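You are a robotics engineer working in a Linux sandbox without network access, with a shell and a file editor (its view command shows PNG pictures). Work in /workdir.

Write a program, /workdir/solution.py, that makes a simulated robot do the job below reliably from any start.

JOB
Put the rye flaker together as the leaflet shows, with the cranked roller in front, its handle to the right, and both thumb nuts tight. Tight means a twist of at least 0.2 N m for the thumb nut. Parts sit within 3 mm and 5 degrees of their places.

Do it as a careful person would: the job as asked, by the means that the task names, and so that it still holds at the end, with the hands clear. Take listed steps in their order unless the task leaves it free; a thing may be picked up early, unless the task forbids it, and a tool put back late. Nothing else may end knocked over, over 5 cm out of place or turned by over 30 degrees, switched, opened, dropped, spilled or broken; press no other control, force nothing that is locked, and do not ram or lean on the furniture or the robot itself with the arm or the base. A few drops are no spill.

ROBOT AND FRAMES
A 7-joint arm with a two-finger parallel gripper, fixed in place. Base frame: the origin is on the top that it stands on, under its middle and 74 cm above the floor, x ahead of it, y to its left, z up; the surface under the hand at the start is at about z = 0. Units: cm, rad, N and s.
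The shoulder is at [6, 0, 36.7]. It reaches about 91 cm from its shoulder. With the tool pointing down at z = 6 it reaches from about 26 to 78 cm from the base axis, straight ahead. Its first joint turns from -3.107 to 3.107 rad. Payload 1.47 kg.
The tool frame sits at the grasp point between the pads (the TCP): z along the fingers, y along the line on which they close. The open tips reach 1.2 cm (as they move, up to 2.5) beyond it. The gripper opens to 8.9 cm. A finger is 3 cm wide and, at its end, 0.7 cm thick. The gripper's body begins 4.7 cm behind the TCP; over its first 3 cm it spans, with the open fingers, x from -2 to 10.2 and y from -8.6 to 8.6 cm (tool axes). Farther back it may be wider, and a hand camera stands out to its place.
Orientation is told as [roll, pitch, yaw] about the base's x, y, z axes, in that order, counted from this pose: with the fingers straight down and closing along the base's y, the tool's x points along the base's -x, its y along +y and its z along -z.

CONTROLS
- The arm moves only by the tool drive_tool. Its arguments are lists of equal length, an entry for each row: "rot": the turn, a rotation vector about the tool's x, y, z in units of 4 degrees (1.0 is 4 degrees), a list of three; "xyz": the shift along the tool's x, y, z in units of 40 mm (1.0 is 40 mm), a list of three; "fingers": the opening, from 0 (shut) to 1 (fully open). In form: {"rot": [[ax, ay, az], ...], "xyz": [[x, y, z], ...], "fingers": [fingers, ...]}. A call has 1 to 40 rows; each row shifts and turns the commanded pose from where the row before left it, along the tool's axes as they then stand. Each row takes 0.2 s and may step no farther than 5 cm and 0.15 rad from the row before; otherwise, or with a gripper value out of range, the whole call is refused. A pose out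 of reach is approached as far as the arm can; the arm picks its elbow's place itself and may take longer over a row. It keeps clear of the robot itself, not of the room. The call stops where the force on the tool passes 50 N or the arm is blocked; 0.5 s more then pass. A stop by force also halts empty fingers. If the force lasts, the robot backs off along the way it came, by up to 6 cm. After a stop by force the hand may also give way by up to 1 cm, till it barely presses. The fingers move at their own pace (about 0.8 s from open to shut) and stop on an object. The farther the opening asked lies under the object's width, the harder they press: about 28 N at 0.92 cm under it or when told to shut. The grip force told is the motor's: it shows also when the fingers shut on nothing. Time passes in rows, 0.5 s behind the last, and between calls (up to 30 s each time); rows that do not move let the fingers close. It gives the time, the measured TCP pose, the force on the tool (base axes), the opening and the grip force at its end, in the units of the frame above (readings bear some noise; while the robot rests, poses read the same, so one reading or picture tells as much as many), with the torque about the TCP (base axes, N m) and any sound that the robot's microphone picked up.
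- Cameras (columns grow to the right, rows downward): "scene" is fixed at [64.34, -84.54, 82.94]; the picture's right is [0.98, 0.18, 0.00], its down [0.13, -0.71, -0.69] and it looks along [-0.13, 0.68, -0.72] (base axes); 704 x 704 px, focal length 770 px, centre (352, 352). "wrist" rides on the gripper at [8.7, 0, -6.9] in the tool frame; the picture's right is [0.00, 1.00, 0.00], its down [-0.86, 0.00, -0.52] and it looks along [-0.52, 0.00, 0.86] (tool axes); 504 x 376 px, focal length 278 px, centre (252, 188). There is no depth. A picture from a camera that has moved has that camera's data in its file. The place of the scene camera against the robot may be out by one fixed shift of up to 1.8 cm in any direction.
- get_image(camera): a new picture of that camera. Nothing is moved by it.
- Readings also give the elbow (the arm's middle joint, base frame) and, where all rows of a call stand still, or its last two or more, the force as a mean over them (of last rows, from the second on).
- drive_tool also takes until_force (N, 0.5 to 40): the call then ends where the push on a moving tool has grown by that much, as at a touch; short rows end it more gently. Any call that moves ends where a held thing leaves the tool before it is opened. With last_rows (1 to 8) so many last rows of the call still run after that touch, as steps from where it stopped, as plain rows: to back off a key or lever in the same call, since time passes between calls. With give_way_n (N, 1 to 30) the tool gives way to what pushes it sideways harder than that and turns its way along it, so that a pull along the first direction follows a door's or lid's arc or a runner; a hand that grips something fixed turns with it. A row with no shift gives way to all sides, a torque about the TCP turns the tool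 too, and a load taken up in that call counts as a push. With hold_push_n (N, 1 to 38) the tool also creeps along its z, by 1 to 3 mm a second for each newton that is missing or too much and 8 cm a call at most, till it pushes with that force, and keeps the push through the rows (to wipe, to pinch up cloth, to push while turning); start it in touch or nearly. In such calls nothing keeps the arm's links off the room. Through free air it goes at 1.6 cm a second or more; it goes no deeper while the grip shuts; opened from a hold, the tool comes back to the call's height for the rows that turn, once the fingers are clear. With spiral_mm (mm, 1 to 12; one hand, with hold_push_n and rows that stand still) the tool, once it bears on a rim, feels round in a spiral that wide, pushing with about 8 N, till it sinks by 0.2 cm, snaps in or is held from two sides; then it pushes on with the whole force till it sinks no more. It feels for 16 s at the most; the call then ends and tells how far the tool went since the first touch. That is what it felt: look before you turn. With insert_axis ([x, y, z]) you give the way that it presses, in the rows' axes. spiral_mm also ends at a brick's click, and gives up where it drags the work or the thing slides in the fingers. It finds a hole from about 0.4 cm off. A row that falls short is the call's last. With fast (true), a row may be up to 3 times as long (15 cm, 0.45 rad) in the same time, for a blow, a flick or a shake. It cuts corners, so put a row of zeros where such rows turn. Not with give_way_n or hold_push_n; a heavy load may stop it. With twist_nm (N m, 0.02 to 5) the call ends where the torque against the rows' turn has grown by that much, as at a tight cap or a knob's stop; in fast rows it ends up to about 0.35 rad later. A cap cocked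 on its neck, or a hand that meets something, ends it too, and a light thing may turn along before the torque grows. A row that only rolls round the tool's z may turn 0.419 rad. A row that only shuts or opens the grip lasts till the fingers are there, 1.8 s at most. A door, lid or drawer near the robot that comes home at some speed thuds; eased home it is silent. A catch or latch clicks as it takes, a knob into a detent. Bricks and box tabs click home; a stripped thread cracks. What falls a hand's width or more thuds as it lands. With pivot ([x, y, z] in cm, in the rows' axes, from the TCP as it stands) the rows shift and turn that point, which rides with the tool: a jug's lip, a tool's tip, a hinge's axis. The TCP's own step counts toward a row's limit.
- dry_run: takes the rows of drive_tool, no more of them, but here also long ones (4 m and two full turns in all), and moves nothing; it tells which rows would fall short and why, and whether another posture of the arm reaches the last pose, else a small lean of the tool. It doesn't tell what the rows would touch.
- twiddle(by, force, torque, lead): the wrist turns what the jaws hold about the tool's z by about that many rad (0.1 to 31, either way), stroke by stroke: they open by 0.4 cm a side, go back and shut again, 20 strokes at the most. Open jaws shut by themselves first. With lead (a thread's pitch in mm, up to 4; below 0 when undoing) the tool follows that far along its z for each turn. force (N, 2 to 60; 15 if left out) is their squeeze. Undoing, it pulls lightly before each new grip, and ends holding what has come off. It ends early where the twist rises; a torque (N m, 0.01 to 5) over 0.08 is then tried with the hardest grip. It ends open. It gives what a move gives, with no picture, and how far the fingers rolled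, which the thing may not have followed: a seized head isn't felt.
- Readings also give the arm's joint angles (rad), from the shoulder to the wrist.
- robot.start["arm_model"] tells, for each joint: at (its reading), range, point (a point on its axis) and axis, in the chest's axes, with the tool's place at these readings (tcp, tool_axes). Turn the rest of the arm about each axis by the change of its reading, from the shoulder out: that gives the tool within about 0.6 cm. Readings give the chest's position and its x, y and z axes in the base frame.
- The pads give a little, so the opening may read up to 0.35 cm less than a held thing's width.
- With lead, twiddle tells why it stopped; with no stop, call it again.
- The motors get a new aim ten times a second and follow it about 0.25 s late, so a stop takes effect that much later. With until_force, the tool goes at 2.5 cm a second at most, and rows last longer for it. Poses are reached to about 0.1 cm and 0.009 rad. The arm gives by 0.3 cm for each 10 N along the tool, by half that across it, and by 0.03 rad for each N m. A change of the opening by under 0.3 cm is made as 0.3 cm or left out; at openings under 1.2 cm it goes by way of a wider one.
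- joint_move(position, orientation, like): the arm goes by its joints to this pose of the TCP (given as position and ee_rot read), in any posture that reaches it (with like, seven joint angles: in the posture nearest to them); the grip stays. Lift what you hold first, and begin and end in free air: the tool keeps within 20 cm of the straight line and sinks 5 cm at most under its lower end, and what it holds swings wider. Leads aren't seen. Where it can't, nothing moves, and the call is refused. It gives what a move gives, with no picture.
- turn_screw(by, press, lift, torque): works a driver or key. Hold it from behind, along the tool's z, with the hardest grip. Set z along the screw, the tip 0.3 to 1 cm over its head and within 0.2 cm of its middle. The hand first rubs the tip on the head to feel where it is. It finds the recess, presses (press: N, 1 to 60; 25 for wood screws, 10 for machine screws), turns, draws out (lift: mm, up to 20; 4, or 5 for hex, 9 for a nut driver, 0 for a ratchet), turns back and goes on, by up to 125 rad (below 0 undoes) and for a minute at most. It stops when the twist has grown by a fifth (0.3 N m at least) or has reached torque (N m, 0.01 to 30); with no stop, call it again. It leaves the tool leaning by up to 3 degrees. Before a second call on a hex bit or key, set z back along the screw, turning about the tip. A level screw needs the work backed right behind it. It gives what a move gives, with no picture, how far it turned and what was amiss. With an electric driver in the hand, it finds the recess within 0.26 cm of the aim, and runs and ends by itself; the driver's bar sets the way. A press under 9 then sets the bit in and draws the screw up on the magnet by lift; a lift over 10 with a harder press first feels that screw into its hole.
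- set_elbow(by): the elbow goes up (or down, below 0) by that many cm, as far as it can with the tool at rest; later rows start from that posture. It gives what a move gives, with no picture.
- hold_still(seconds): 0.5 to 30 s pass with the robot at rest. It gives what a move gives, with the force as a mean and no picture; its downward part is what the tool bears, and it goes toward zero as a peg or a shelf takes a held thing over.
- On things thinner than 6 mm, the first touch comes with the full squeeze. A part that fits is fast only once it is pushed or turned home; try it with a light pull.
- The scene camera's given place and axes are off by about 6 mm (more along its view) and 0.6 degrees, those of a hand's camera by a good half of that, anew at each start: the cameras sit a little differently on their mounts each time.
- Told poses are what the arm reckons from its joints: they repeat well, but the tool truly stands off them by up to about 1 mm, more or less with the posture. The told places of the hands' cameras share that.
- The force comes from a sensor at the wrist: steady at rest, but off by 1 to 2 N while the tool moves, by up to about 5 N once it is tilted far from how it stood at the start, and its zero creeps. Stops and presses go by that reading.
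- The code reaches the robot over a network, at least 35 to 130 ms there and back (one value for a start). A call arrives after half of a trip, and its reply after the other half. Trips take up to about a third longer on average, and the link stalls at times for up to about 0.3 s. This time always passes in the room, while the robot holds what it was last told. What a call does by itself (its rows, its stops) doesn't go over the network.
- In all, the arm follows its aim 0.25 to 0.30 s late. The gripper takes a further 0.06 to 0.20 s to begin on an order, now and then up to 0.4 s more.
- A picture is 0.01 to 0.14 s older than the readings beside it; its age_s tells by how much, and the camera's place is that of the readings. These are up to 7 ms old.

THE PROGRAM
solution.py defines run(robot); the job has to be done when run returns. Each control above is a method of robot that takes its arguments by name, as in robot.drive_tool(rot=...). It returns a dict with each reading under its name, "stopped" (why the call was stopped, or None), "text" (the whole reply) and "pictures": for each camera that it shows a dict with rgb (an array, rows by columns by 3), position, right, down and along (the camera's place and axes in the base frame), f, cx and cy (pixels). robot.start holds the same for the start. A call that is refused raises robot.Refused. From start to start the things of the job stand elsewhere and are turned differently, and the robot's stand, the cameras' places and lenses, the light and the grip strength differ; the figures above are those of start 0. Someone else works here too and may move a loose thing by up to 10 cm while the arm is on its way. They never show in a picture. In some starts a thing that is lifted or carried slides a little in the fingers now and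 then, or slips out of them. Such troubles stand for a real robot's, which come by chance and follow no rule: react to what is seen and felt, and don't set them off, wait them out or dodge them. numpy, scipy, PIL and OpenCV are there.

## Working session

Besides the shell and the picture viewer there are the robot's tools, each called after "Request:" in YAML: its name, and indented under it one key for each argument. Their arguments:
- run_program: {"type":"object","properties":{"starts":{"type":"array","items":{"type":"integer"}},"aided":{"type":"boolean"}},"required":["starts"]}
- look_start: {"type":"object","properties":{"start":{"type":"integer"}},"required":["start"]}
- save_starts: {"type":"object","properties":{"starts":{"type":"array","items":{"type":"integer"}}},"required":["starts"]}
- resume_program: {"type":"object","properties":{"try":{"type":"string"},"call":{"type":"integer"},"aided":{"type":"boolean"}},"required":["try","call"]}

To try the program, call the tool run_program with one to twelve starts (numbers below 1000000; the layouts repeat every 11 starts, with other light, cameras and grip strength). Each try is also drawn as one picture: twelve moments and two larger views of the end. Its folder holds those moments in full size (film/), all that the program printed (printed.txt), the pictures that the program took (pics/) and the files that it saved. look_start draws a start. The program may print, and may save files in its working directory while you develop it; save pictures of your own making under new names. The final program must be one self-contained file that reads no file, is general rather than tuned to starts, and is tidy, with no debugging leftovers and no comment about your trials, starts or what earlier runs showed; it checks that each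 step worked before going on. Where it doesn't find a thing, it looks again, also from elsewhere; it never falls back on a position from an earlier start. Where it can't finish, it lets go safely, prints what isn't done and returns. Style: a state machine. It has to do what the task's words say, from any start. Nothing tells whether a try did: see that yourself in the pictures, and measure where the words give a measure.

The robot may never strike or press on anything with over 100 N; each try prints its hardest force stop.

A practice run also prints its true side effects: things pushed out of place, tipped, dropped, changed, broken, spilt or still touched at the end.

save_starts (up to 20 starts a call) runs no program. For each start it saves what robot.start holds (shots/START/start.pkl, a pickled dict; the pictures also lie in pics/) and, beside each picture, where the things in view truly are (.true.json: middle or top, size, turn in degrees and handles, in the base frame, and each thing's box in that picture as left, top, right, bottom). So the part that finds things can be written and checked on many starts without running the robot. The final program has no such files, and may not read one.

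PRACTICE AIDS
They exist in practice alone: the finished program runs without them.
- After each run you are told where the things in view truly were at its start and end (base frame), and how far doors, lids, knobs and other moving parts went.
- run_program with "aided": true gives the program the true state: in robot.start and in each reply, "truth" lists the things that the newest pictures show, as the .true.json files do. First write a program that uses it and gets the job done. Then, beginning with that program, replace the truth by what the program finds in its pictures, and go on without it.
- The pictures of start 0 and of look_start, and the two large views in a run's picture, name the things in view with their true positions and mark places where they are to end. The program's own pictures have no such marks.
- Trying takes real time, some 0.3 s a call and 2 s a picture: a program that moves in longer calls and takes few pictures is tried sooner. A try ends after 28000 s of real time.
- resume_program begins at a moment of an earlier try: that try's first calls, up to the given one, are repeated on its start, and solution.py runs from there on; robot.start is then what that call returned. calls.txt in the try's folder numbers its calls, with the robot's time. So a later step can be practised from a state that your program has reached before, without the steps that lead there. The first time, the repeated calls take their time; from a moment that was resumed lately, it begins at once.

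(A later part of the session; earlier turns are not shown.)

```bash
cd /workdir && cat src/e_arm.py src/f_world.py src/i_eyes.py
```

```text
# ---------------------------------------------------------------- the arm

class Joints:
    """Forward and inverse kinematics from the arm's model."""

    def __init__(self, start):
        model, chest = start["arm_model"], np.array(start["chest position"])
        self.zero = np.array(model["at"])
        self.points = np.array(model["point"]) + chest
        self.axes = np.array(model["axis"]) / np.linalg.norm(model["axis"], axis=1, keepdims=True)
        self.tool = pose(model["tcp"] + chest, Rotation.from_matrix(np.array(model["tool_axes"]).T).as_matrix())
        self.shoulder = self.points[0]
        self.low, self.high = np.array(model["range"]).T + [[0.08], [-0.08]]
        self.low[1] = -0.6  # the elbow stays clear of the pole behind the arm
        self.low[3] = 0.75  # and is never quite stretched

    def forward(self, q):
        """The tool's pose, and a point and the direction of each joint's axis."""
        R, t, points, axes = np.eye(3), np.zeros(3), np.empty((7, 3)), np.empty((7, 3))
        for i in range(7):
            points[i], axes[i] = R @ self.points[i] + t, R @ self.axes[i]
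            R = R @ turned(self.axes[i] * (q[i] - self.zero[i]))
            t = points[i] - R @ self.points[i]
        return pose(t, R) @ self.tool, points, axes

    def bearing(self, at):
        return np.arctan2(at[1] - self.shoulder[1], at[0] - self.shoulder[0])

    def radius(self, at):
        return np.hypot(at[0] - self.shoulder[0], at[1] - self.shoulder[1])

    def solve(self, T, near=None):
        """Joint angles for a pose, with the elbow up and the wrist unwound; None if out of reach."""
        if np.linalg.norm(T[:3, 3] - 24.7 * T[:3, 2] - self.shoulder) > 72.0:
            return None
        if near is None:
            bearing = self.bearing(T[:3, 3])
            q = np.array([bearing, 0.4, 0, 2.0, 0, 0.7, wrap(bearing - yaw_of(T))])
        else:
            q = np.array(near, float)
        for step in range(60):
            now, points, axes = self.forward(q)
            miss = np.r_[T[:3, 3] - now[:3, 3], 25 * cv2.Rodrigues(T[:3, :3] @ now[:3, :3].T)[0].ravel()]
            if step >= 8 and np.linalg.norm(miss) < 0.01:
                break
            J = np.hstack([np.cross(axes, now[:3, 3] - points), 25 * axes]).T
            if near is None:
                q[6] = wrap(q[6])
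            beyond = q - np.clip(q, self.low + 0.08, self.high - 0.08)
            weight = (np.array([0, 0, 1, 0, 0.6, 0, 0]) + 60 * (beyond != 0)) * (step < 12)
            wish = np.where(beyond != 0, -beyond, -q)
            move = np.linalg.solve(J.T @ J + np.diag(weight + 0.3), J.T @ miss + weight * wish)
            q += move * min(1, 0.4 / (np.abs(move).max() + 1e-9))
        else:
            return None
        return q if np.all((q > self.low) & (q < self.high)) and abs(q[4]) < 2.0 else None

    def balls(self, q):
        """Centres of balls of 5.5 cm radius that cover the wrist and the forearm."""
        T, points, _ = self.forward(q)
        flange = placed(T, [(0, 0, -18.0), (0, 0, -22.0), (0, 0, -26.0)])
        return np.vstack([flange, np.linspace(points[5], points[3], 8)])


def between(A, B, share):
    turn = turn_vector(A[:3, :3].T @ B[:3, :3])
    return pose(A[:3, 3] + share * (B[:3, 3] - A[:3, 3]), A[:3, :3] @ turned(share * turn))


class Arm:
    """Drives the robot and keeps track of the pose that it was last told."""

    def __init__(self, robot):
        self.robot = robot
        self.joints = Joints(robot.start)
        self.reading = robot.start
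        self.aim = self.tool
        self.opening = FULL_OPEN

    @property
    def tool(self):
        turn = Rotation.from_euler("xyz", self.reading["ee_rot"]).as_matrix()
        return pose(self.reading["position"], turn) @ FINGERS_DOWN

    @property
    def q(self):
        return np.array(self.reading["joint angles"])

    @property
    def width(self):
        return self.reading["width"]

    @property
    def force(self):
        return np.array(self.reading["ft_force"])

    @property
    def let_go(self):
        """Whether the last call ended because a held thing left the fingers."""
        return "left" in (self.reading["stopped"] or "")

    def rows(self, poses):
        rot, xyz, last = [], [], self.aim
        for T in poses:
            step = inverse(last) @ T
            rot.append((np.degrees(turn_vector(step[:3, :3])) / 4).tolist())
            xyz.append((step[:3, 3] / 4).tolist())
            last = T
        return {"rot": rot, "xyz": xyz, "fingers": [self.opening / FULL_OPEN] * len(rot)}

    def drive(self, poses, **options):
        """Run through these poses, a row each. False if the call was stopped."""
        for first in range(0, len(poses), 40):
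            part, start = poses[first:first + 40], self.aim
            self.reading = self.robot.drive_tool(**self.rows(part), **options)
            self.aim = part[-1]
            if self.reading["stopped"]:
                self.aim = self.stopped_at(start, part[-1]) if "row's line" in self.reading["stopped"] else self.tool
                return False
        return True

    def stopped_at(self, start, end):
        way = end[:3, 3] - start[:3, 3]
        return between(start, end, way @ (self.tool[:3, 3] - start[:3, 3]) / max(way @ way, 1e-9))

    def line(self, T, speed=16.0, settle=0):
        """Go straight to a pose, starting and ending softly. False if it was not reached."""
        far, angle = gap(self.aim, T)
        count = int(np.ceil(PI / 2 * max(far / (0.2 * speed), angle / min(0.14, 0.01 * speed), 0.1)))
        shares = (1 - np.cos(np.arange(1, count + 1) * PI / count)) / 2
        if not self.drive([between(self.aim, T, s) for s in shares] + [T] * settle):
            return False
        if gap(self.tool, T)[0] > 0.7:
            self.aim = self.tool
            return False
        return True

    def feel(self, T, force, speed=2.5):
        """Go straight toward a pose till the push has grown by this force. True on a touch."""
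        count = int(np.ceil(max(gap(self.aim, T)[0] / (0.2 * speed), 1)))
        return not self.drive([between(self.aim, T, (k + 1) / count) for k in range(count)], until_force=force)

    def swing(self, T, q):
        """Go by the joints. False if the robot refuses or is stopped."""
        angles = Rotation.from_matrix((T @ FINGERS_DOWN)[:3, :3]).as_euler("xyz")
        try:
            self.reading = self.robot.joint_move(position=T[:3, 3].tolist(), orientation=angles.tolist(),
                                                 like=q.tolist())
        except self.robot.Refused:
            return False
        there = not self.reading["stopped"] and gap(self.tool, T)[0] < 0.7
        self.aim = T if there else self.tool
        return there

    def unwind(self):
        """Turn the wrist to the middle of its range and bring the elbow up; the TCP stays in its place."""
        q = self.q * (1, 1, 1, 1, 1, 1, 0)
        self.swing(self.joints.forward(q)[0], q)
        with contextlib.suppress(self.robot.Refused):
            self.reading = self.robot.set_elbow(by=20.0)
        self.aim = self.tool

    def grip(self, opening):
        self.opening = float(np.clip(opening, 0, FULL_OPEN))
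        self.drive([self.aim])

    def rest(self, rows=3):
        """Stand still; gives the mean force."""
        self.drive([self.aim] * rows)
        return self.force

    def tighten(self):
        """Turn a nut some turns on, stroke by stroke. Gives the twist that it has met, in N m."""
        self.reading = self.robot.twiddle(by=22.0, force=20.0, torque=NUT_TWIST, lead=NUT_PITCH)
        self.aim, self.opening = self.tool, self.width
        why = self.reading["stopped"] or ""
        told = re.search(r"([\d.]+) N m", why)
        return float(told[1]) if told else NUT_TWIST * ("rose to the torque" in why)


# ---------------------------------------------------------------- what stands where

MAP = 160  # how far the map of the table reaches from the base


class Thing:
    def __init__(self, kind, T, carrier=None):
        self.kind, self.shape, self.T = kind, SHAPES[kind], T
        self.carrier = carrier  # the rest, holder or frame that it sits in
        self.fallen = False  # it may lie in any way

    @property
    def at(self):
        return self.T[:3, 3]

    @property
    def middle(self):
        return placed(self.T, self.shape.middle)


class World:
    """The things, the table and the walls, as far as they are known."""

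    def __init__(self, joints):
        self.joints = joints
        self.things = []
        self.seated = {}  # the part in each finished step's seat
        self.unknown = 28.0  # things that have not been recognised may stand this high
        self.table = np.zeros((0, 2))
        self.table_gaps = None
        self.rim = self.walls = np.zeros((0, 3))

    def all(self, kind):
        return [thing for thing in self.things if thing.kind == kind]

    def one(self, kind):
        return next(iter(self.all(kind)), None)

    def loose(self, kind):
        return [thing for thing in self.all(kind) if thing not in self.seated.values()]

    def missing(self):
        wanted = collections.Counter(step.kind for step in STEPS)
        return list((wanted - collections.Counter(thing.kind for thing in self.things)).elements())

    def forget(self, thing):
        self.things = [other for other in self.things if thing not in (other, other.carrier)]

    def riders(self, carrier):
        return [thing for thing in self.things if thing.carrier is carrier]

    def free_slots(self, carrier):
        """The poses in which the rest or the holder could take a part."""
        slots = [carrier.T @ pose(slot) for slot in CARRIED[carrier.kind][1]]
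        slots = [T for T in slots if all(gap(T, rider.T)[0] > 2 for rider in self.riders(carrier))]
        return [T @ spin(2, angle) for T in slots for angle in (0, PI)]

    def shapes(self, but=()):
        return [(thing.shape, thing.T) for thing in self.things if thing not in but]

    def move(self, thing, T):
        for rider in self.riders(thing):
            rider.T = T @ inverse(thing.T) @ rider.T
        thing.T = T

    def add_table(self, view):
        """Widen the known table. Till the leaflet tells where its front is, all its edges count as walls."""
        self.table = np.unique(np.round(np.vstack([self.table, view.table_points()]) * 2) / 2, axis=0)
        self.rim = self.walls = ConvexHull(self.table).equations
        unseen = np.ones((2 * MAP + 1, 2 * MAP + 1), np.uint8)
        x, y = np.clip(np.round(self.table).astype(int) + MAP, 0, 2 * MAP).T
        unseen[y, x] = 0
        self.table_gaps = cv2.distanceTransform(unseen, cv2.DIST_L2, 3)
        if self.one("leaflet"):
            self.square_walls()

    def square_walls(self):
        along, back = self.one("leaflet").T[:2, :2].T
        self.walls = np.array([(*n, -np.max(self.table @ n)) for n in (along, -along, back)])

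    def inside_rim(self, points):
        return -np.max(np.asarray(points)[..., :2] @ self.rim[:, :2].T + self.rim[:, 2], axis=-1)

    def cells(self, centre=None, radius=95.0):
        """Places on the table, a centimetre apart."""
        centre = self.joints.shoulder if centre is None else centre
        steps = np.arange(-radius, radius + 1)
        cells = np.array(np.meshgrid(steps, steps, [0.0])).reshape(3, -1).T
        cells = cells[np.linalg.norm(cells, axis=1) <= radius] + (centre[0], centre[1], 0)
        return cells[self.inside_rim(cells) > 0]

    def covered(self, points):
        """How far each point is from the nearest place where the table's top was seen."""
        return pick(self.table_gaps, points[..., :2] + MAP)

    def hides(self, eye, point, but):
        return any(shape.crossing(placed(inverse(T), eye), placed(inverse(T), [point]), 0.3)[0] < 1
                   for shape, T in self.shapes(but) + [(STAND, np.eye(4))])

    def room(self, shape, T, but=(), most=3.0):
        """The least room round a placed shape, the table left aside."""
        corners = placed(T, shape.corners)
        least = min(most, -np.max(corners[:, :2] @ self.walls[:, :2].T + self.walls[:, 2]) - 1.5)
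        for other, U in self.shapes(but) + [(STAND, np.eye(4))]:
            least = apart(shape, T, other, U, least) if least > -1 else least
        return least

    def hand_room(self, T, width, but=(), most=3.0):
        """The least room round the hand; its body is counted with a margin."""
        fingers = finger_shape(width)
        return min(self.room(fingers, T, but, most), placed(T, fingers.corners)[:, 2].min(),
                   self.room(BODY, T, but, most + 0.5) - 0.5, placed(T, BODY.corners)[:, 2].min() - 0.5)

    def arm_room(self, q, but=()):
        balls = self.joints.balls(q)
        least = min(balls[:, 2].min(), -np.max(balls[:4, :2] @ self.walls[:, :2].T + self.walls[:, 2]) - 1.5)
        for other, U in self.shapes(but):
            least = other.nearest(placed(inverse(U), balls), least)
        return least - 6.0


# ---------------------------------------------------------------- finding and measuring

# Rings of pictures round the arm: radius, spacing and offset. The later ones fill the gaps of the first.
SCANS = (((30, 0.7, 0.0), (66, 0.42, 0.0)), ((48, 0.6, 0.3), (80, 0.35, 0.2)), ((20, 0.8, 0.4), (58, 0.4, 0.1)))
SLANTS = (0.1, 0.3, 0.5, 0.7, 0.9)  # pitches of the hand for a look from the side
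SEARCH_ORDER = ("plate", "catcher", "hopper", "cranked roller", "plain roller", "bearing", "panel", "keeper", "nut")


def closest_turn(kind, T, like):
    """Of the poses in which the thing looks as at T, the one nearest to another."""
    count = 360 if kind == "nut" and abs(T[2, 2]) > 0.9 else min(TURNS[kind], 2)
    return min((T @ spin(2, 2 * PI * k / count) for k in range(count)), key=lambda U: gap(U, like)[1])


class Eyes:
    """Keeps the world up to date from the hand camera's pictures."""

    def __init__(self, hand):
        self.hand, self.world = hand, hand.world
        self.views = []  # the pictures taken since something was last moved
        self.scans = itertools.cycle(SCANS)

    def scan(self):
        """Take pictures of the whole table from high up."""
        hand, world = self.hand, self.world
        targets = [tuple(placed(spin(2, a), (radius, 0, 0)) + world.joints.shoulder * (1, 1, 0))
                   for radius, spacing, first in next(self.scans) for a in np.arange(first - 2.8, 2.8, spacing)]
        while on_table := [target for target in targets if world.inside_rim(target) > 2]:
            target = min(on_table, key=lambda at: np.linalg.norm(at - hand.arm.tool[:3, 3]))
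            targets.remove(target)
            for view in hand.look_at(np.array(target), 46.0):
                self.views.append(view)
                world.add_table(view)

    def look_round(self, at, distance, turns):
        for turn in turns:
            self.views += self.hand.look_at(at, distance, turns=(turn, turn - 0.5, turn + 0.5), pitches=SLANTS)

    def spot_leaflet(self):
        """Its foot covers a wide patch of the table, whose top shows before it and to both sides."""
        world, tried = self.world, []
        under = [(x, y, 0) for x in np.linspace(-18, 18, 9) for y in (3, 7, 11)]
        beside = [(x, -2, 0) for x in np.linspace(-20, 20, 11)] + [(s * 23, y, 0) for s in SIDES for y in (0, 4, 8)]
        cells = world.cells()
        cells = cells[(np.abs(world.covered(cells) - 1) < 0.8) & (np.linalg.norm(cells, axis=1) > 25)]
        for yaw in np.arange(0, 2 * PI, 0.07):
            hidden, shown = (np.mean(world.covered(cells[:, None] + placed(spin(2, yaw), points)) > 1.5, axis=1)
                             for points in (under, beside))
            merit = hidden * (1 - shown)
            tried += [(merit[k], yaw, *cells[k, :2]) for k in np.argsort(merit)[-3:]]
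        search, fits = Search("leaflet", self.views), []
        for _, yaw, x, y in sorted(tried, reverse=True):
            T = upright(x, y, yaw)
            if len(fits) < 8 and all(gap(T, U)[0] > 3 or gap(T, U)[1] > 0.15 for U, _ in fits):
                fits.append(search.settle(search.settle(T, 4.0)[0], 1.0))
        T, score = best_of(fits)
        if score > LIKELY:
            world.things.append(Thing("leaflet", T))
            world.square_walls()

    def calibrate(self, frame, views):
        """Fit the camera's mount to pictures of the frame from all sides. False if they don't agree."""
        mount = self.hand.mount
        for start in sorted(itertools.product((0, -0.6, 0.6), repeat=3), key=np.linalg.norm):
            mount[:], T = pose(start), frame.T
            for slack in (0.9, 0.6, 0.3):
                T, score = fit(frame.shape, T, views, slack=slack, calibrate=True)
            if score > 0.7:
                frame.T = T
                return True
        mount[:] = np.eye(4)
        return False

    def search(self, kind, cells, ways, views, but=(), fallen=False):
        search = Search(kind, views, self.world.shapes(but))
        T, score = search.among(cells, ways)
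        if fallen and score > 0:
            U, free = search.settle(T, 0.6, ANYHOW)
            return (U, free) if free > score + 0.05 else (T, score)
        return T, score

    def spot(self, kind, cells, fallen=False):
        """Add a thing of this kind to the world if the pictures show one; a doubtful one is seen from closer."""
        ways = lies(kind) if fallen else [np.eye(4)]
        T, score = self.search(kind, cells, ways, self.views, fallen=fallen)
        if DOUBTFUL < score < (1.0 if fallen else 0.68):
            middle = placed(T, SHAPES[kind].middle)
            self.look_round(middle, 30.0, (-0.9, 0.9))
            T, score = self.search(kind, self.world.cells(middle, 4.0), ways, self.views, fallen=fallen)
        if score > LIKELY:
            self.world.things.append(Thing(kind, T))
            self.world.things[-1].fallen = fallen
        return score > LIKELY

    def spot_riders(self, carrier):
        """Which of its parts a carrier holds in which slot."""
        world = self.world
        search = Search(carrier.kind, self.views, world.shapes([carrier]))
        T, score = search.likeliest([search.settle(carrier.T, 1.0), search.near(carrier.at, np.eye(4))])
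        if score > LIKELY:
            world.move(carrier, closest_turn(carrier.kind, T, carrier.T))
        for kind in CARRIED[carrier.kind][0]:
            if kind in world.missing() and (slots := world.free_slots(carrier)):
                T, score = best_of(fit(SHAPES[kind], T, self.views, world.shapes(), 0.4, IN_SLOT, T) for T in slots)
                if score > 0.35 and not Search(kind, self.views, world.shapes()).has_gone(T):
                    world.things.append(Thing(kind, T, carrier))

    def spot_parts(self, cells, fallen):
        """Find the missing parts; `fallen` names the kinds that may lie in any way."""
        world = self.world
        for kind, (kinds, _) in CARRIED.items():
            if set(kinds) & set(world.missing()) and (world.one(kind) or self.spot(kind, cells)):
                self.spot_riders(world.one(kind))
        for kind in SEARCH_ORDER:
            if kind in fallen or kind not in CARRIER:
                while kind in world.missing() and self.spot(kind, cells, kind in fallen):
                    pass

    def measure(self, thing, view):
        """Bring a thing's pose up to date; False if it is not there."""
        world = self.world
        if thing.carrier:
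            if not self.measure(thing.carrier, view):
                return False
            thing.T, score = fit(thing.shape, thing.T, [view], world.shapes([thing]), 0.3, IN_SLOT, thing.T)
            return score > 0.4
        if thing.kind == "frame" and self.measure_frame(view):
            return True
        search = Search(thing.kind, [view], world.shapes([thing]))
        ways = lies(thing.kind) if thing.fallen else [np.eye(4)]
        middle = thing.middle * (1, 1, 0)
        T, score = search.likeliest([search.settle(thing.T, 0.5)] + [search.near(middle, lie) for lie in ways])
        if score < SURE:
            T, score = best_of([(T, score), self.search(thing.kind, world.cells(middle, 13.0), ways, [view], [thing])])
        if score > LIKELY:
            world.move(thing, closest_turn(thing.kind, T, thing.T))
        return score > LIKELY

    def measure_frame(self, view):
        """Refine the frame's pose if the picture shows enough of it; False if it is not there."""
        frame = self.world.one("frame")
        others = self.world.shapes([frame])
        shown = len(visible_edges(frame.shape, frame.T, view, others)[0])
        T, score = fit(frame.shape, frame.T, [view], others, 0.35)
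        if shown < 250:
            return shown < 60 or score > 0.3
        if score > 0.45:
            self.world.move(frame, T)
        return score > 0.45

    def still_there(self, thing, view):
        T, score = fit(thing.shape, thing.T, [view], self.world.shapes([thing]), 0.4, IN_SEAT)
        return score > 0.35 and gap(T, thing.T)[0] < 0.5

    def notice_changes(self, view, but):
        """Follow the other things that have been moved out of this picture's places. True if there are any."""
        world, changed = self.world, False
        for thing in [thing for thing in world.things if thing not in but and not thing.carrier]:
            if view.sees(thing.middle[None])[0] and thing.kind != "leaflet":
                search = Search(thing.kind, [view], world.shapes([thing, *world.riders(thing)]))
                if search.has_gone(thing.T) and not self.still_there(thing, view):
                    changed = True
                    if not self.measure(thing, view) and thing.kind != "frame":
                        self.hand.lose(thing, thing.middle)
        return changed

    def in_seat(self, thing, step, views):
        """Whether a part sits in its seat; if not, it gets the pose in which it is seen, or is lost."""
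        frame, others = self.world.one("frame"), self.world.shapes([thing])
        out = -frame.T[:3, 1] if step.kind == "catcher" else UP
        seat = closest_turn(thing.kind, frame.T @ pose(step.seat), thing.T)
        fits = [fit(thing.shape, shifted(seat, far * out), views, others, 0.3, IN_SEAT) for far in (0, 0.6, 1.2, 2, 3)]
        T, score = best_of([(fits[0][0], fits[0][1] + 0.08)] + fits[1:])
        far, angle = gap(T, seat)
        if score < 0.4:
            self.hand.lose(thing, seat[:3, 3])
            return False
        swings = thing.kind in ("cranked roller", "plain roller", "nut")
        seated = far < 0.35 and (angle < 0.07 or swings)
        thing.T = seat if seated else T
        return seated
```

```bash
cd /workdir && cat src/g_plan.py src/h_hand.py
```

```text
# ---------------------------------------------------------------- planning grips and ways

APPROACH = 7.0  # the hand stops this far back from a grip to look
LIFT = 2.2  # a part is clear of its slot when lifted by this much
SNUG = 0.12  # the least room that the fingers need
STRADDLE = 2.8  # the opening that has the catcher's knob between the fingers
TURNED_DROP = 0.6  # a part that was turned over may be let go this high over the table
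PITCHES = np.radians([0, 10, -10, 20, -20, 30, -30, 38, -38, 45, -45, 52, 60])
MOVES = [move for move in itertools.product((0, -1, 1), (0, -1, 1), (1, 0)) if any(move)]


class Grip:
    """A way to hold a thing: `hold` is the thing's pose in the tool's axes, `lie` how it is to be set down."""

    def __init__(self, hold, pinch, pitch, lie, turning):
        self.hold, self.width, self.lie = hold, pinch.width, lie
        self.drop = TURNED_DROP * turning
        self.cost = pinch.cost + 3.0 * abs(pitch)
        self.opening = min(self.width + 2.0, FULL_OPEN)
        self.loose = min(max(self.width + 0.9, 1.3), FULL_OPEN)

    def tool(self, T):
        """The tool's pose when the thing has the pose T."""
        return T @ inverse(self.hold)


def grips(kind, T, lie, pitches=PITCHES, dearest=np.inf):
    """The ways to grip a thing at the pose T that is to be set down in this lie, the best liked first."""
    found, up = [], T[:3, :3] @ lie[2, :3]
    turning = up[2] < 0.85
    for pinch, side, pitch in itertools.product([p for p in PINCHES[kind] if p.cost < dearest], SIDES, pitches):
        closing = side * T[:3, :3] @ roll_of(kind, T)[:3, :3].T @ pinch.closing
        if abs(closing[2]) > 0.5 or abs(closing @ up) > 0.05:
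            continue
        tool = tool_pose((0, 0, 0), np.arctan2(-closing[0], closing[1]), pitch, np.arcsin(closing[2]))
        across, _, ahead = tool[:3, :3].T
        tip = placed(T, pinch.point) + pinch.past * ahead
        floor = (pinch.low + lie[2, 3] if lie[2, 2] > 0.9 else 0.15) - TURNED_DROP * turning
        tip += up * max(0, floor + 1.55 * abs(across @ up) - placed(lie @ inverse(T), tip)[2])
        tip[2] = max(tip[2], 0.15 + 1.55 * abs(across[2]) + (pinch.width / 2 + 1.8) * abs(closing[2]))
        if ahead @ up < -0.45:
            tool = shifted(tool, tip - tip_reach(pinch.width) * ahead)
            found.append(Grip(inverse(tool) @ T, pinch, np.arccos(min(-ahead[2], -ahead @ up, 1)), lie, turning))
    return sorted(found, key=lambda grip: grip.cost)


def backed(T, by):
    """The tool drawn back along its fingers."""
    return T @ pose((0, 0, -by))


def dense(poses, step=1.5):
    """The poses and others between them."""
    found = [poses[0]]
    for A, B in zip(poses, poses[1:]):
        count = int(np.ceil(max(gap(A, B)[0] / step, 1e-3)))
        found += [between(A, B, (k + 1) / count) for k in range(count)]
    return found


class Planner:
    def __init__(self, world):
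        self.world, self.joints = world, world.joints
        self.barred = []  # tool poses that the robot would not go to

    def posture(self, T, but=(), near=None):
        """Joint angles for a tool pose with the arm clear, or None."""
        if any(far < 2.0 and angle < 0.1 for far, angle in (gap(T, U) for U in self.barred)):
            return None
        q = self.joints.solve(T, near)
        return q if q is not None and self.world.arm_room(q, but) > 0.5 else None

    def followed(self, tools, but=()):
        """The arm's posture at the first of these tool poses, if it can go on through the rest."""
        first = q = self.posture(tools[0], but)
        for T in tools[1:]:
            q = None if q is None else self.posture(T, but, q)
        return None if q is None else first

    # ------------------------------------------------------------ taking and putting

    def pick_cost(self, thing, T, grip, but=()):
        """What it costs to take a thing from the pose T with this grip; inf if it can't be done."""
        tool, skip = grip.tool(T), (thing, *but)
        tools = [backed(tool, APPROACH), tool, shifted(tool, LIFT * UP)]
        q = self.followed(tools, skip)
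        if q is None or apart(finger_shape(grip.width + 0.6), tool, thing.shape, T, 1.0) < SNUG:
            return np.inf
        least = min(self.world.hand_room(U, grip.width, skip, 0.6) for U in tools[1:])
        for U in dense(tools[:2], 2.5):
            least = min(least, self.world.hand_room(U, grip.opening, skip, 0.6))
            if min(least, *(apart(s, U, thing.shape, T, 1.0) for s in (finger_shape(grip.opening), BODY))) < SNUG:
                return np.inf
        cramped = 1.5 * (0.6 - least) + 0.2 * (2.5 - self.world.room(BODY, tool, skip, 2.5))
        hidden = sum(self.world.hides(placed(U, HAND_CAMERA[:3, 3]), placed(T, thing.shape.middle), skip)
                     for U in tools[:2])
        return cramped + 0.7 * hidden + max(0.0, 1.1 - q[3]) + max(0.0, abs(q[6]) - 2.6)

    def put_cost(self, thing, path, grip, carrier=None, but=()):
        """What it costs to lead a held thing along the path and let it go; inf if it can't be done."""
        world, skip, end = self.world, (thing, *but), grip.tool(path[-1])
        inside = (*skip, carrier, *world.riders(carrier)) if carrier else skip
        least = world.hand_room(end, grip.loose, skip, 0.5)
        for T in path[:0:-1] + dense(path, 2.5):
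            least = min(least, world.hand_room(grip.tool(T), grip.width, skip, 0.5))
            if least < SNUG or world.room(thing.shape, T, inside, 0.5) < 0.4:
                return np.inf
        away = [end, shifted(end, APPROACH * UP)]
        q = self.followed([grip.tool(T) for T in path] + away[1:], skip)
        if q is None or min(world.hand_room(U, grip.loose, skip, 0.5) for U in dense(away, 2.5)) < SNUG:
            return np.inf
        return max(0.0, 0.5 - least) + max(0.0, abs(q[6]) - 2.5)

    def ways_in(self, thing, step, but=()):
        """The ways by which a part may go to its seat: a cost, and poses in the frame's axes."""
        seat, ways = pose(step.seat), []
        if step.kind == "catcher":
            stops = [stop for stop in (-5.0, -6.0, -7.7) if self.shove(stop, (thing, *but), 0.45)]
            for start, stop in itertools.product((-11.9, -9.5, -7.7, -6.0, -5.0), stops):
                moves = ((0, start, 13.5), (0, start, 0.1), (0, stop, 0.1))
                if start <= stop:
                    ways.append((0.4 * (start + 11.9) - 0.3 * (stop + 5.0), [shifted(seat, by) for by in moves]))
        else:
            lift = STUD_TOP + 1.5 - step.seat[2] + (2.0 if "roller" in step.kind else 0.0)
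            for k in range(TURNS[step.kind]):
                end = seat @ spin(2, 2 * PI * k / TURNS[step.kind]) @ roll_of(thing.kind, thing.T)
                ways.append((0.0, [shifted(end, lift * UP), end]))
        return sorted(ways, key=lambda way: way[0])

    def way_in(self, thing, ways, grip, but=()):
        """The cheapest of these ways with this grip: its cost and its poses."""
        frame, best = self.world.one("frame"), (np.inf, None)
        for extra, path in ways:
            if extra + 0.4 < best[0]:
                cost = extra + self.put_cost(thing, [frame.T @ T for T in path], grip, frame, but)
                best = min(best, (cost, path), key=lambda way: way[0])
        return best

    def seating(self, thing, step, but=()):
        """The best few grips with which the part can go into its seat, with their costs."""
        pitches = PITCHES[np.abs(PITCHES) < {"nut": 0.01, "catcher": 0.6}.get(step.kind, 0.4)]
        lie = resting(thing.kind, roll_of(thing.kind, thing.T))
        ways, found = self.ways_in(thing, step, but), []
        for grip in grips(thing.kind, shifted(lie, 10 * UP), lie, pitches, dearest=1):
            if len(found) < 16:
                cost = grip.cost + self.way_in(thing, ways, grip, but)[0]
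                found += [(cost, grip)] if np.isfinite(cost) else []
        return sorted(found, key=lambda choice: choice[0])

    def direct(self, thing, T, seating):
        """The best of the seating grips with which a thing can be taken from the pose T, or None."""
        best = (np.inf, None)
        for cost, grip in seating:
            if cost < best[0] and T[2, :3] @ grip.lie[2, :3] > 0.85:
                best = min(best, (cost + self.pick_cost(thing, T, grip), grip), key=lambda choice: choice[0])
        return best[1]

    def free_spots(self, thing):
        """Places in easy reach with room all round, the roomiest first."""
        world = self.world
        cells = world.cells(radius=60.0)[::7]
        cells = cells[np.linalg.norm(cells[:, :2] - self.joints.shoulder[:2], axis=1) > 34]
        ring = circle(np.zeros(3), UP, thing.shape.radius + 2, 12)[0]
        room = world.inside_rim(cells) * (world.covered(cells[:, None] + ring).max(1) < 3) * (world.covered(cells) < 2)
        for shape, T in world.shapes([thing]):
            nearest = placed(T, np.clip(placed(inverse(T), cells), shape.low, shape.high))
            room = np.minimum(room, np.linalg.norm((nearest - cells)[:, :2], axis=1))
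        merit = np.minimum(room, thing.shape.radius + 7) - 0.03 * np.linalg.norm(cells - thing.at, axis=1)
        for _ in range(4):
            best = merit.argmax()
            yield cells[best]
            merit[np.linalg.norm(cells - cells[best], axis=1) < 8] = -np.inf

    def places(self, thing, T, grip):
        """Poses in which a thing taken from T might be set down, each with the rest or holder that would take it."""
        if thing.kind in CARRIER and grip.lie[2, 2] > 0.9:
            for carrier in self.world.all(CARRIER[thing.kind]):
                yield from ((slot, carrier) for slot in self.world.free_slots(carrier))
            return
        heading = yaw_of(grip.tool(T)) - self.joints.bearing(T[:3, 3]) - yaw_of(grip.tool(grip.lie))
        for spot, turn in itertools.product(self.free_spots(thing), (0, 0.8, -0.8, 1.6, -1.6, 2.4, -2.4, PI)):
            yield upright(spot[0], spot[1], self.joints.bearing(spot) + heading + turn) @ grip.lie, None

    def parking(self, thing, T, grip, seating):
        """A place to which this grip can bring a thing from T, and from which it can go on to its seat; or None."""
        for place, carrier in self.places(thing, T, grip):
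            path = [shifted(place, 5 * UP), shifted(place, grip.drop * UP * (carrier is None))]
            if np.isfinite(self.put_cost(thing, path, grip, carrier)):
                if not seating or self.direct(thing, place, seating[:6]):
                    return place, carrier
                if self.fetch(thing, place, seating, as_it_lies=False):
                    return place, carrier
        return None

    def fetch(self, thing, T, seating=(), as_it_lies=True):
        """The best grip that takes a thing from T to a better place, or turns it more upright; or None."""
        ways = better_lies(thing.kind, T)
        for lie in ways if as_it_lies else ways[:-1]:
            choices = [(grip.cost + self.pick_cost(thing, T, grip), grip) for grip in grips(thing.kind, T, lie)]
            for cost, grip in sorted(choices, key=lambda choice: choice[0])[:8]:
                if np.isfinite(cost) and self.parking(thing, T, grip, seating):
                    return grip
        return None

    def move_for(self, step):
        """What to take next and how: a thing, a grip, and whether it is only set down elsewhere."""
        world, frame = self.world, self.world.one("frame")
        parts = sorted(world.loose(step.kind),
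                       key=lambda thing: (thing.carrier is not frame, abs(self.joints.radius(thing.at) - 45)))
        seating = self.seating(parts[0], step, parts[1:] if parts[0].carrier is frame else ())
        for thing in parts:
            if grip := self.direct(thing, thing.T, seating):
                return thing, grip, False
        for thing in parts:
            if grip := seating and self.fetch(thing, thing.T, seating):
                return thing, grip, True
        near = [parts[0].at] if seating else [placed(frame.T, step.seat), placed(frame.T, (0, -12, 0))]
        others = [thing for thing in world.things if thing.kind in PINCHES and not thing.carrier]
        for other in sorted(others, key=lambda thing: np.linalg.norm(near - thing.at, axis=1).min())[:4]:
            if seating:
                frees = any(np.isfinite(self.pick_cost(parts[0], parts[0].T, grip, [other]))
                            for lie in better_lies(step.kind, parts[0].T) for grip in grips(step.kind, parts[0].T, lie))
            else:
                frees = self.seating(parts[0], step, [other])
            if grip := frees and self.fetch(other, other.T):
                return other, grip, True
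        return None

    def shove(self, out, but, margin):
        """Tool poses that push the catcher home from this far out, a finger on each side of its knob."""
        frame = self.world.one("frame")

        def touching(y, side, lean):
            tool = tool_pose((0, 0, 0), side * PI / 2, -side * lean)
            corner = placed(tool, (-side * 1.55, 0, tip_reach(STRADDLE)))
            return frame.T @ shifted(tool, (0, y - 5.5, 2.6 + 3.1 * np.sin(lean)) - corner)

        for last, first, side in itertools.product((0.33, 0.45, 0.55), (0.33, 0.15, 0.0), SIDES):
            start, end = touching(out - 0.6, side, first), touching(0.3, side, last)
            tools = [shifted(start, 6 * UP), start, end, backed(end, APPROACH + 2)]
            if self.followed(tools, but) is not None and self.world.hand_room(start, STRADDLE, but) > margin:
                if all(self.world.hand_room(T, STRADDLE, but, 0.5) > 0.2 for T in dense(tools)):
                    return tools
        return None

    # ------------------------------------------------------------ ways through the air

    def room_at(self, T, q, width, load):
        """The least room round the arm, the hand and its load (a thing and its grip, or None)."""
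        but = load[:1] if load else ()
        least = min(self.world.hand_room(T, width, but), self.world.arm_room(q, but))
        if load:
            least = min(least, self.world.room(load[0].shape, T @ load[1].hold, but), self.lowest(T, width, load))
        return least

    @staticmethod
    def lowest(T, width, load):
        shapes = [(finger_shape(width), T), (BODY, T)] + ([(load[0].shape, T @ load[1].hold)] if load else [])
        return min(placed(U, shape.corners)[:, 2].min() for shape, U in shapes)

    def is_free(self, T, q, width, load):
        return self.lowest(T, width, load) > self.world.unknown and self.room_at(T, q, width, load) > 2.0

    def viewpoints(self, target, distance, turns=(0, 0.8, -0.8, 1.6, -1.6, 2.4, -2.4),
                   pitches=(0.45, 0.25, 0.65, 0.05, 0.85, 1.0)):
        """Free tool poses from which the camera has the target before it."""
        for turn, pitch in itertools.product(turns, pitches):
            T = tool_pose((0, 0, 0), self.joints.bearing(target) + PI + turn, pitch)
            T = shifted(T, target - placed(T @ HAND_CAMERA, (0, -0.1 * distance, distance)))
            q = self.posture(T)
            if q is not None and self.is_free(T, q, FULL_OPEN, None):
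                yield T

    def lifts(self, T, q, width, load):
        """Ways up from this pose into free air, searched on a grid: cost, corners and last posture."""
        here = min(self.room_at(T, q, width, load), 1.5)
        queue, tried, found = [(0.0, 0.0, [(0, 0, 0)], (0, 0, 0), q)], set(), {}
        while queue and len(tried) < 400:
            _, cost, corners, last, near = heapq.heappop(queue)
            cell = corners[-1]
            if cell in tried:
                continue
            tried.add(cell)
            U = shifted(T, cell)
            near = self.joints.solve(U, near) if any(cell) else q
            room = -np.inf if near is None else self.room_at(U, near, width, load)
            if room < min(here, 0.6) - 0.15:
                continue
            cost += 3 * max(0.0, here - room)
            low = self.lowest(U, width, load)
            if room > 2.0 and low > self.world.unknown:
                found.setdefault(cell[2], (cost, [shifted(T, corner) for corner in corners], near))
                if low > 31:
                    break
            stride = 2 if room > 1.5 else 1
            for move in MOVES if room > 0.6 else MOVES[:1]:
                total = cost + stride * np.linalg.norm(move) + (move != last) * (0.5 if move == MOVES[0] else 1.5)
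                to = tuple(a + stride * b for a, b in zip(cell, move))
                way = (corners[:-1] if move == last else corners) + [to]
                heapq.heappush(queue, (total - 1.8 * to[2], total, way, move, near))
        return list(found.values())

    def sweep_is_clear(self, start, end, width, load):
        count = int(np.abs((end - start) * (2.5, 2, 1, 1.5, 1, 1, 0.5)).max() / 0.1) + 2
        postures = np.linspace(start, end, count)
        return all(self.is_free(self.joints.forward(q)[0], q, width, load)
                   for q in postures[np.argsort(np.abs(np.arange(count) - count / 2))])

    def route(self, T, q, goal, width, load):
        """A way from the pose T to the goal: the corners and the top posture of a way up from each."""
        q_goal = self.joints.solve(goal)
        if q_goal is None:
            return None
        pairs = itertools.product(self.lifts(T, q, width, load), self.lifts(goal, q_goal, width, load))
        for (_, up, q_start), (_, down, q_end) in sorted(pairs, key=lambda pair: pair[0][0] + pair[1][0]):
            if self.sweep_is_clear(q_start, q_end, width, load):
                return up, q_start, down, q_end
        return None


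# ---------------------------------------------------------------- moving with and without a part

class Trouble(Exception):
    """A step has gone wrong."""


class Hand:
    """The arm's moves round the known things, and the part that it holds."""

    def __init__(self, robot):
        self.robot, self.arm = robot, Arm(robot)
        self.world = World(self.arm.joints)
        self.planner = Planner(self.world)
        self.mount = np.eye(4)  # how the camera sits, against how it is told to
        self.load = None  # the held thing and its grip
        self.looks = None  # its shape, with the edges that showed when it was gripped
        self.gripped = 0.0  # the opening at which the fingers stopped on it
        self.unloaded = np.zeros(3)  # the force that is read while it touches nothing
        self.lost = None  # where a thing went missing

    def lose(self, thing, where):
        self.world.forget(thing)
        self.lost = where * (1, 1, 0)

    def check_load(self):
        shut_on = self.gripped > 0.3 and self.arm.width < self.gripped - min(0.6, 0.6 * self.gripped)
        if self.load and (self.arm.let_go or shut_on):
            thing, self.load = self.load[0], None
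            self.lose(thing, self.arm.tool[:3, 3])
            raise Trouble(f"the {thing.kind} has left the fingers")

    def line(self, T, **options):
        there = max(gap(self.arm.aim, T)) < 1e-3 or self.arm.line(T, **options)
        self.check_load()
        if not there:
            raise Trouble("a straight move fell short")

    def feel(self, T, force, speed):
        touched = self.arm.feel(T, force, speed)
        self.check_load()
        return touched

    def travel(self, goal, detour=True):
        """Go to a pose over all that stands between."""
        arm, joints = self.arm, self.arm.joints
        route = self.planner.route(arm.aim, arm.q, goal, arm.width, self.load)
        if route is None and detour:
            bearing = (joints.bearing(goal[:3, 3]) + joints.bearing(arm.aim[:3, 3])) / 2
            self.travel(tool_pose(joints.shoulder + placed(spin(2, bearing), (44, 0, 0)), bearing + PI), False)
            return self.travel(goal, False)
        if route is None:
            self.planner.barred.append(goal)
            raise Trouble("no free way")
        up, q_start, down, q_end = route
        for T in up:
            self.line(T)
        pieces = int(abs(q_end[0] - q_start[0]) / 1.2) + 1
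        for k, q in enumerate(np.linspace(q_start, q_end, pieces + 1)[1:], 1):
            there = arm.swing(down[-1] if k == pieces else joints.forward(q)[0], q)
            self.check_load()
            if not there:
                self.planner.barred.append(goal)
                raise Trouble("the arm would not swing there")
        for T in down[-2::-1]:
            self.line(T, settle=int(T is down[0]))

    def look(self):
        arm = self.arm
        view = View(self.robot.get_image(camera="wrist")["pictures"]["wrist"], self.mount)
        arm.aim = view.told @ inverse(HAND_CAMERA)
        view.blockers = [(finger_shape(arm.width), arm.aim), (STAND, np.eye(4))]
        if self.load:
            self.load[0].T = arm.aim @ self.load[1].hold
        return view

    def look_at(self, target, distance, **options):
        """A list with a picture of the target, or an empty one if the camera can't get there."""
        self.arm.grip(FULL_OPEN)
        for T in itertools.islice(self.planner.viewpoints(target, distance, **options), 3):
            try:
                self.travel(T, detour=False)
            except Trouble:
                continue
            return [self.look()]
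        return []

    def close_on(self, thing, grip):
        """Shut the fingers on the thing between them."""
        arm, planned = self.arm, grip.tool(thing.T)
        arm.grip(grip.width - 1.2)
        arm.rest(2)
        if not -0.5 < arm.width - grip.width < 0.3:
            raise Trouble(f"the fingers missed the {thing.kind}")
        view = self.look()
        off = inverse(planned) @ arm.aim
        grip.hold = pose(-off[:3, 3] * (1, 0, 1)) @ spin(1, -turn_vector(off[:3, :3])[1]) @ grip.hold
        T, others = arm.aim @ grip.hold, self.world.shapes([thing])
        shown, whole = (len(visible_edges(thing.shape, T, view, hiding)[0]) for hiding in (others, ()))
        self.looks = thing.shape
        if shown > 0.6 * whole:
            if fit(thing.shape, T, [view], others, 0.3, IN_HAND, arm.aim)[1] < 0.3:
                raise Trouble(f"the {thing.kind} is not in the fingers as it should be")
            self.looks = traced(thing.shape, T, view, others)
        self.load, self.gripped, thing.carrier = (thing, grip), arm.width, None

    def let_go(self, T, carrier):
        """Leave the held part at this pose and rise."""
        self.check_load()
        (thing, grip), self.load = self.load, None
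        thing.T, thing.carrier = T, carrier
        self.arm.grip(grip.loose)
        self.arm.rest(1)
        self.line(shifted(self.arm.aim, APPROACH * UP), speed=10.0, settle=1)

    def follow_slide(self, view):
        """Correct the grip if the part has slid between the fingers. True if it has."""
        (thing, grip), tool = self.load, self.arm.aim
        held = tool @ grip.hold
        sagged, sag = best_of(fit(self.looks, shifted(held, -far * UP), [view], (), 0.2, SAGGED)
                              for far in (0.1, 0.4, 0.7, 1.0))
        fits = [(held, agreement(self.looks, held, [view]) + 0.16), (sagged, sag + 0.08)]
        if self.looks is not thing.shape and len(self.looks.points) > 200:
            fits += [fit(self.looks, T, [view], (), far, SLIPPED, tool) for T in (held, sagged) for far in (0.3, 1.0)]
        thing.T, score = best_of(fits)
        if score < 0.4:
            raise Trouble(f"the {thing.kind} is not in the fingers as it should be")
        grip.hold = inverse(tool) @ thing.T
        return thing.T is not held

    def bring(self, T, **options):
        """Move the held part straight to a pose."""
        self.line(self.load[1].tool(T), **options)

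    def left_to(self, T, way):
        """How far the held part still has to go along this way."""
        return (self.load[1].tool(T)[:3, 3] - self.arm.tool[:3, 3]) @ way

    def lead(self, T, within, way=-UP, beyond=0.6):
        """Lead the held part along a way till it rests at T, or `within` that much of it.

        Where it catches, the hand gives way to the sideways push; where it meets a flat, it tries beside.
        """
        arm, first, before = self.arm, self.arm.aim[:3, 3], np.inf
        beside = (circle(np.zeros(3), way, radius, 6)[0][k] for radius in (0.2, 0.35, 0.5) for k in (0, 3, 1, 4, 2, 5))
        for _ in range(18):
            self.feel(shifted(arm.aim, (self.left_to(T, way) + beyond) * way), 4.0, 2.0)
            left, touch = self.left_to(T, way), arm.aim
            if left < 0.15 or before - 0.05 < left < within:
                return
            arm.drive([shifted(touch, 0.15 * way)] * 3)
            push, before = arm.force - self.unloaded, left
            against = -push @ way
            aside = push + against * way
            if np.linalg.norm(aside) > 0.5 + 0.1 * against:
                step = aside * min(0.03 + 0.04 / np.linalg.norm(aside), 0.14 / np.linalg.norm(aside))
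                arm.drive([shifted(touch, step)])
            elif against > 2.5 and left > within:
                step = first + next(beside) - touch[:3, 3]
                arm.drive([shifted(touch, -0.2 * way), shifted(touch, step - (step @ way + 0.2) * way)])
        raise Trouble(f"the {self.load[0].kind} stops {self.left_to(T, way):.1f} cm short of its place")
```

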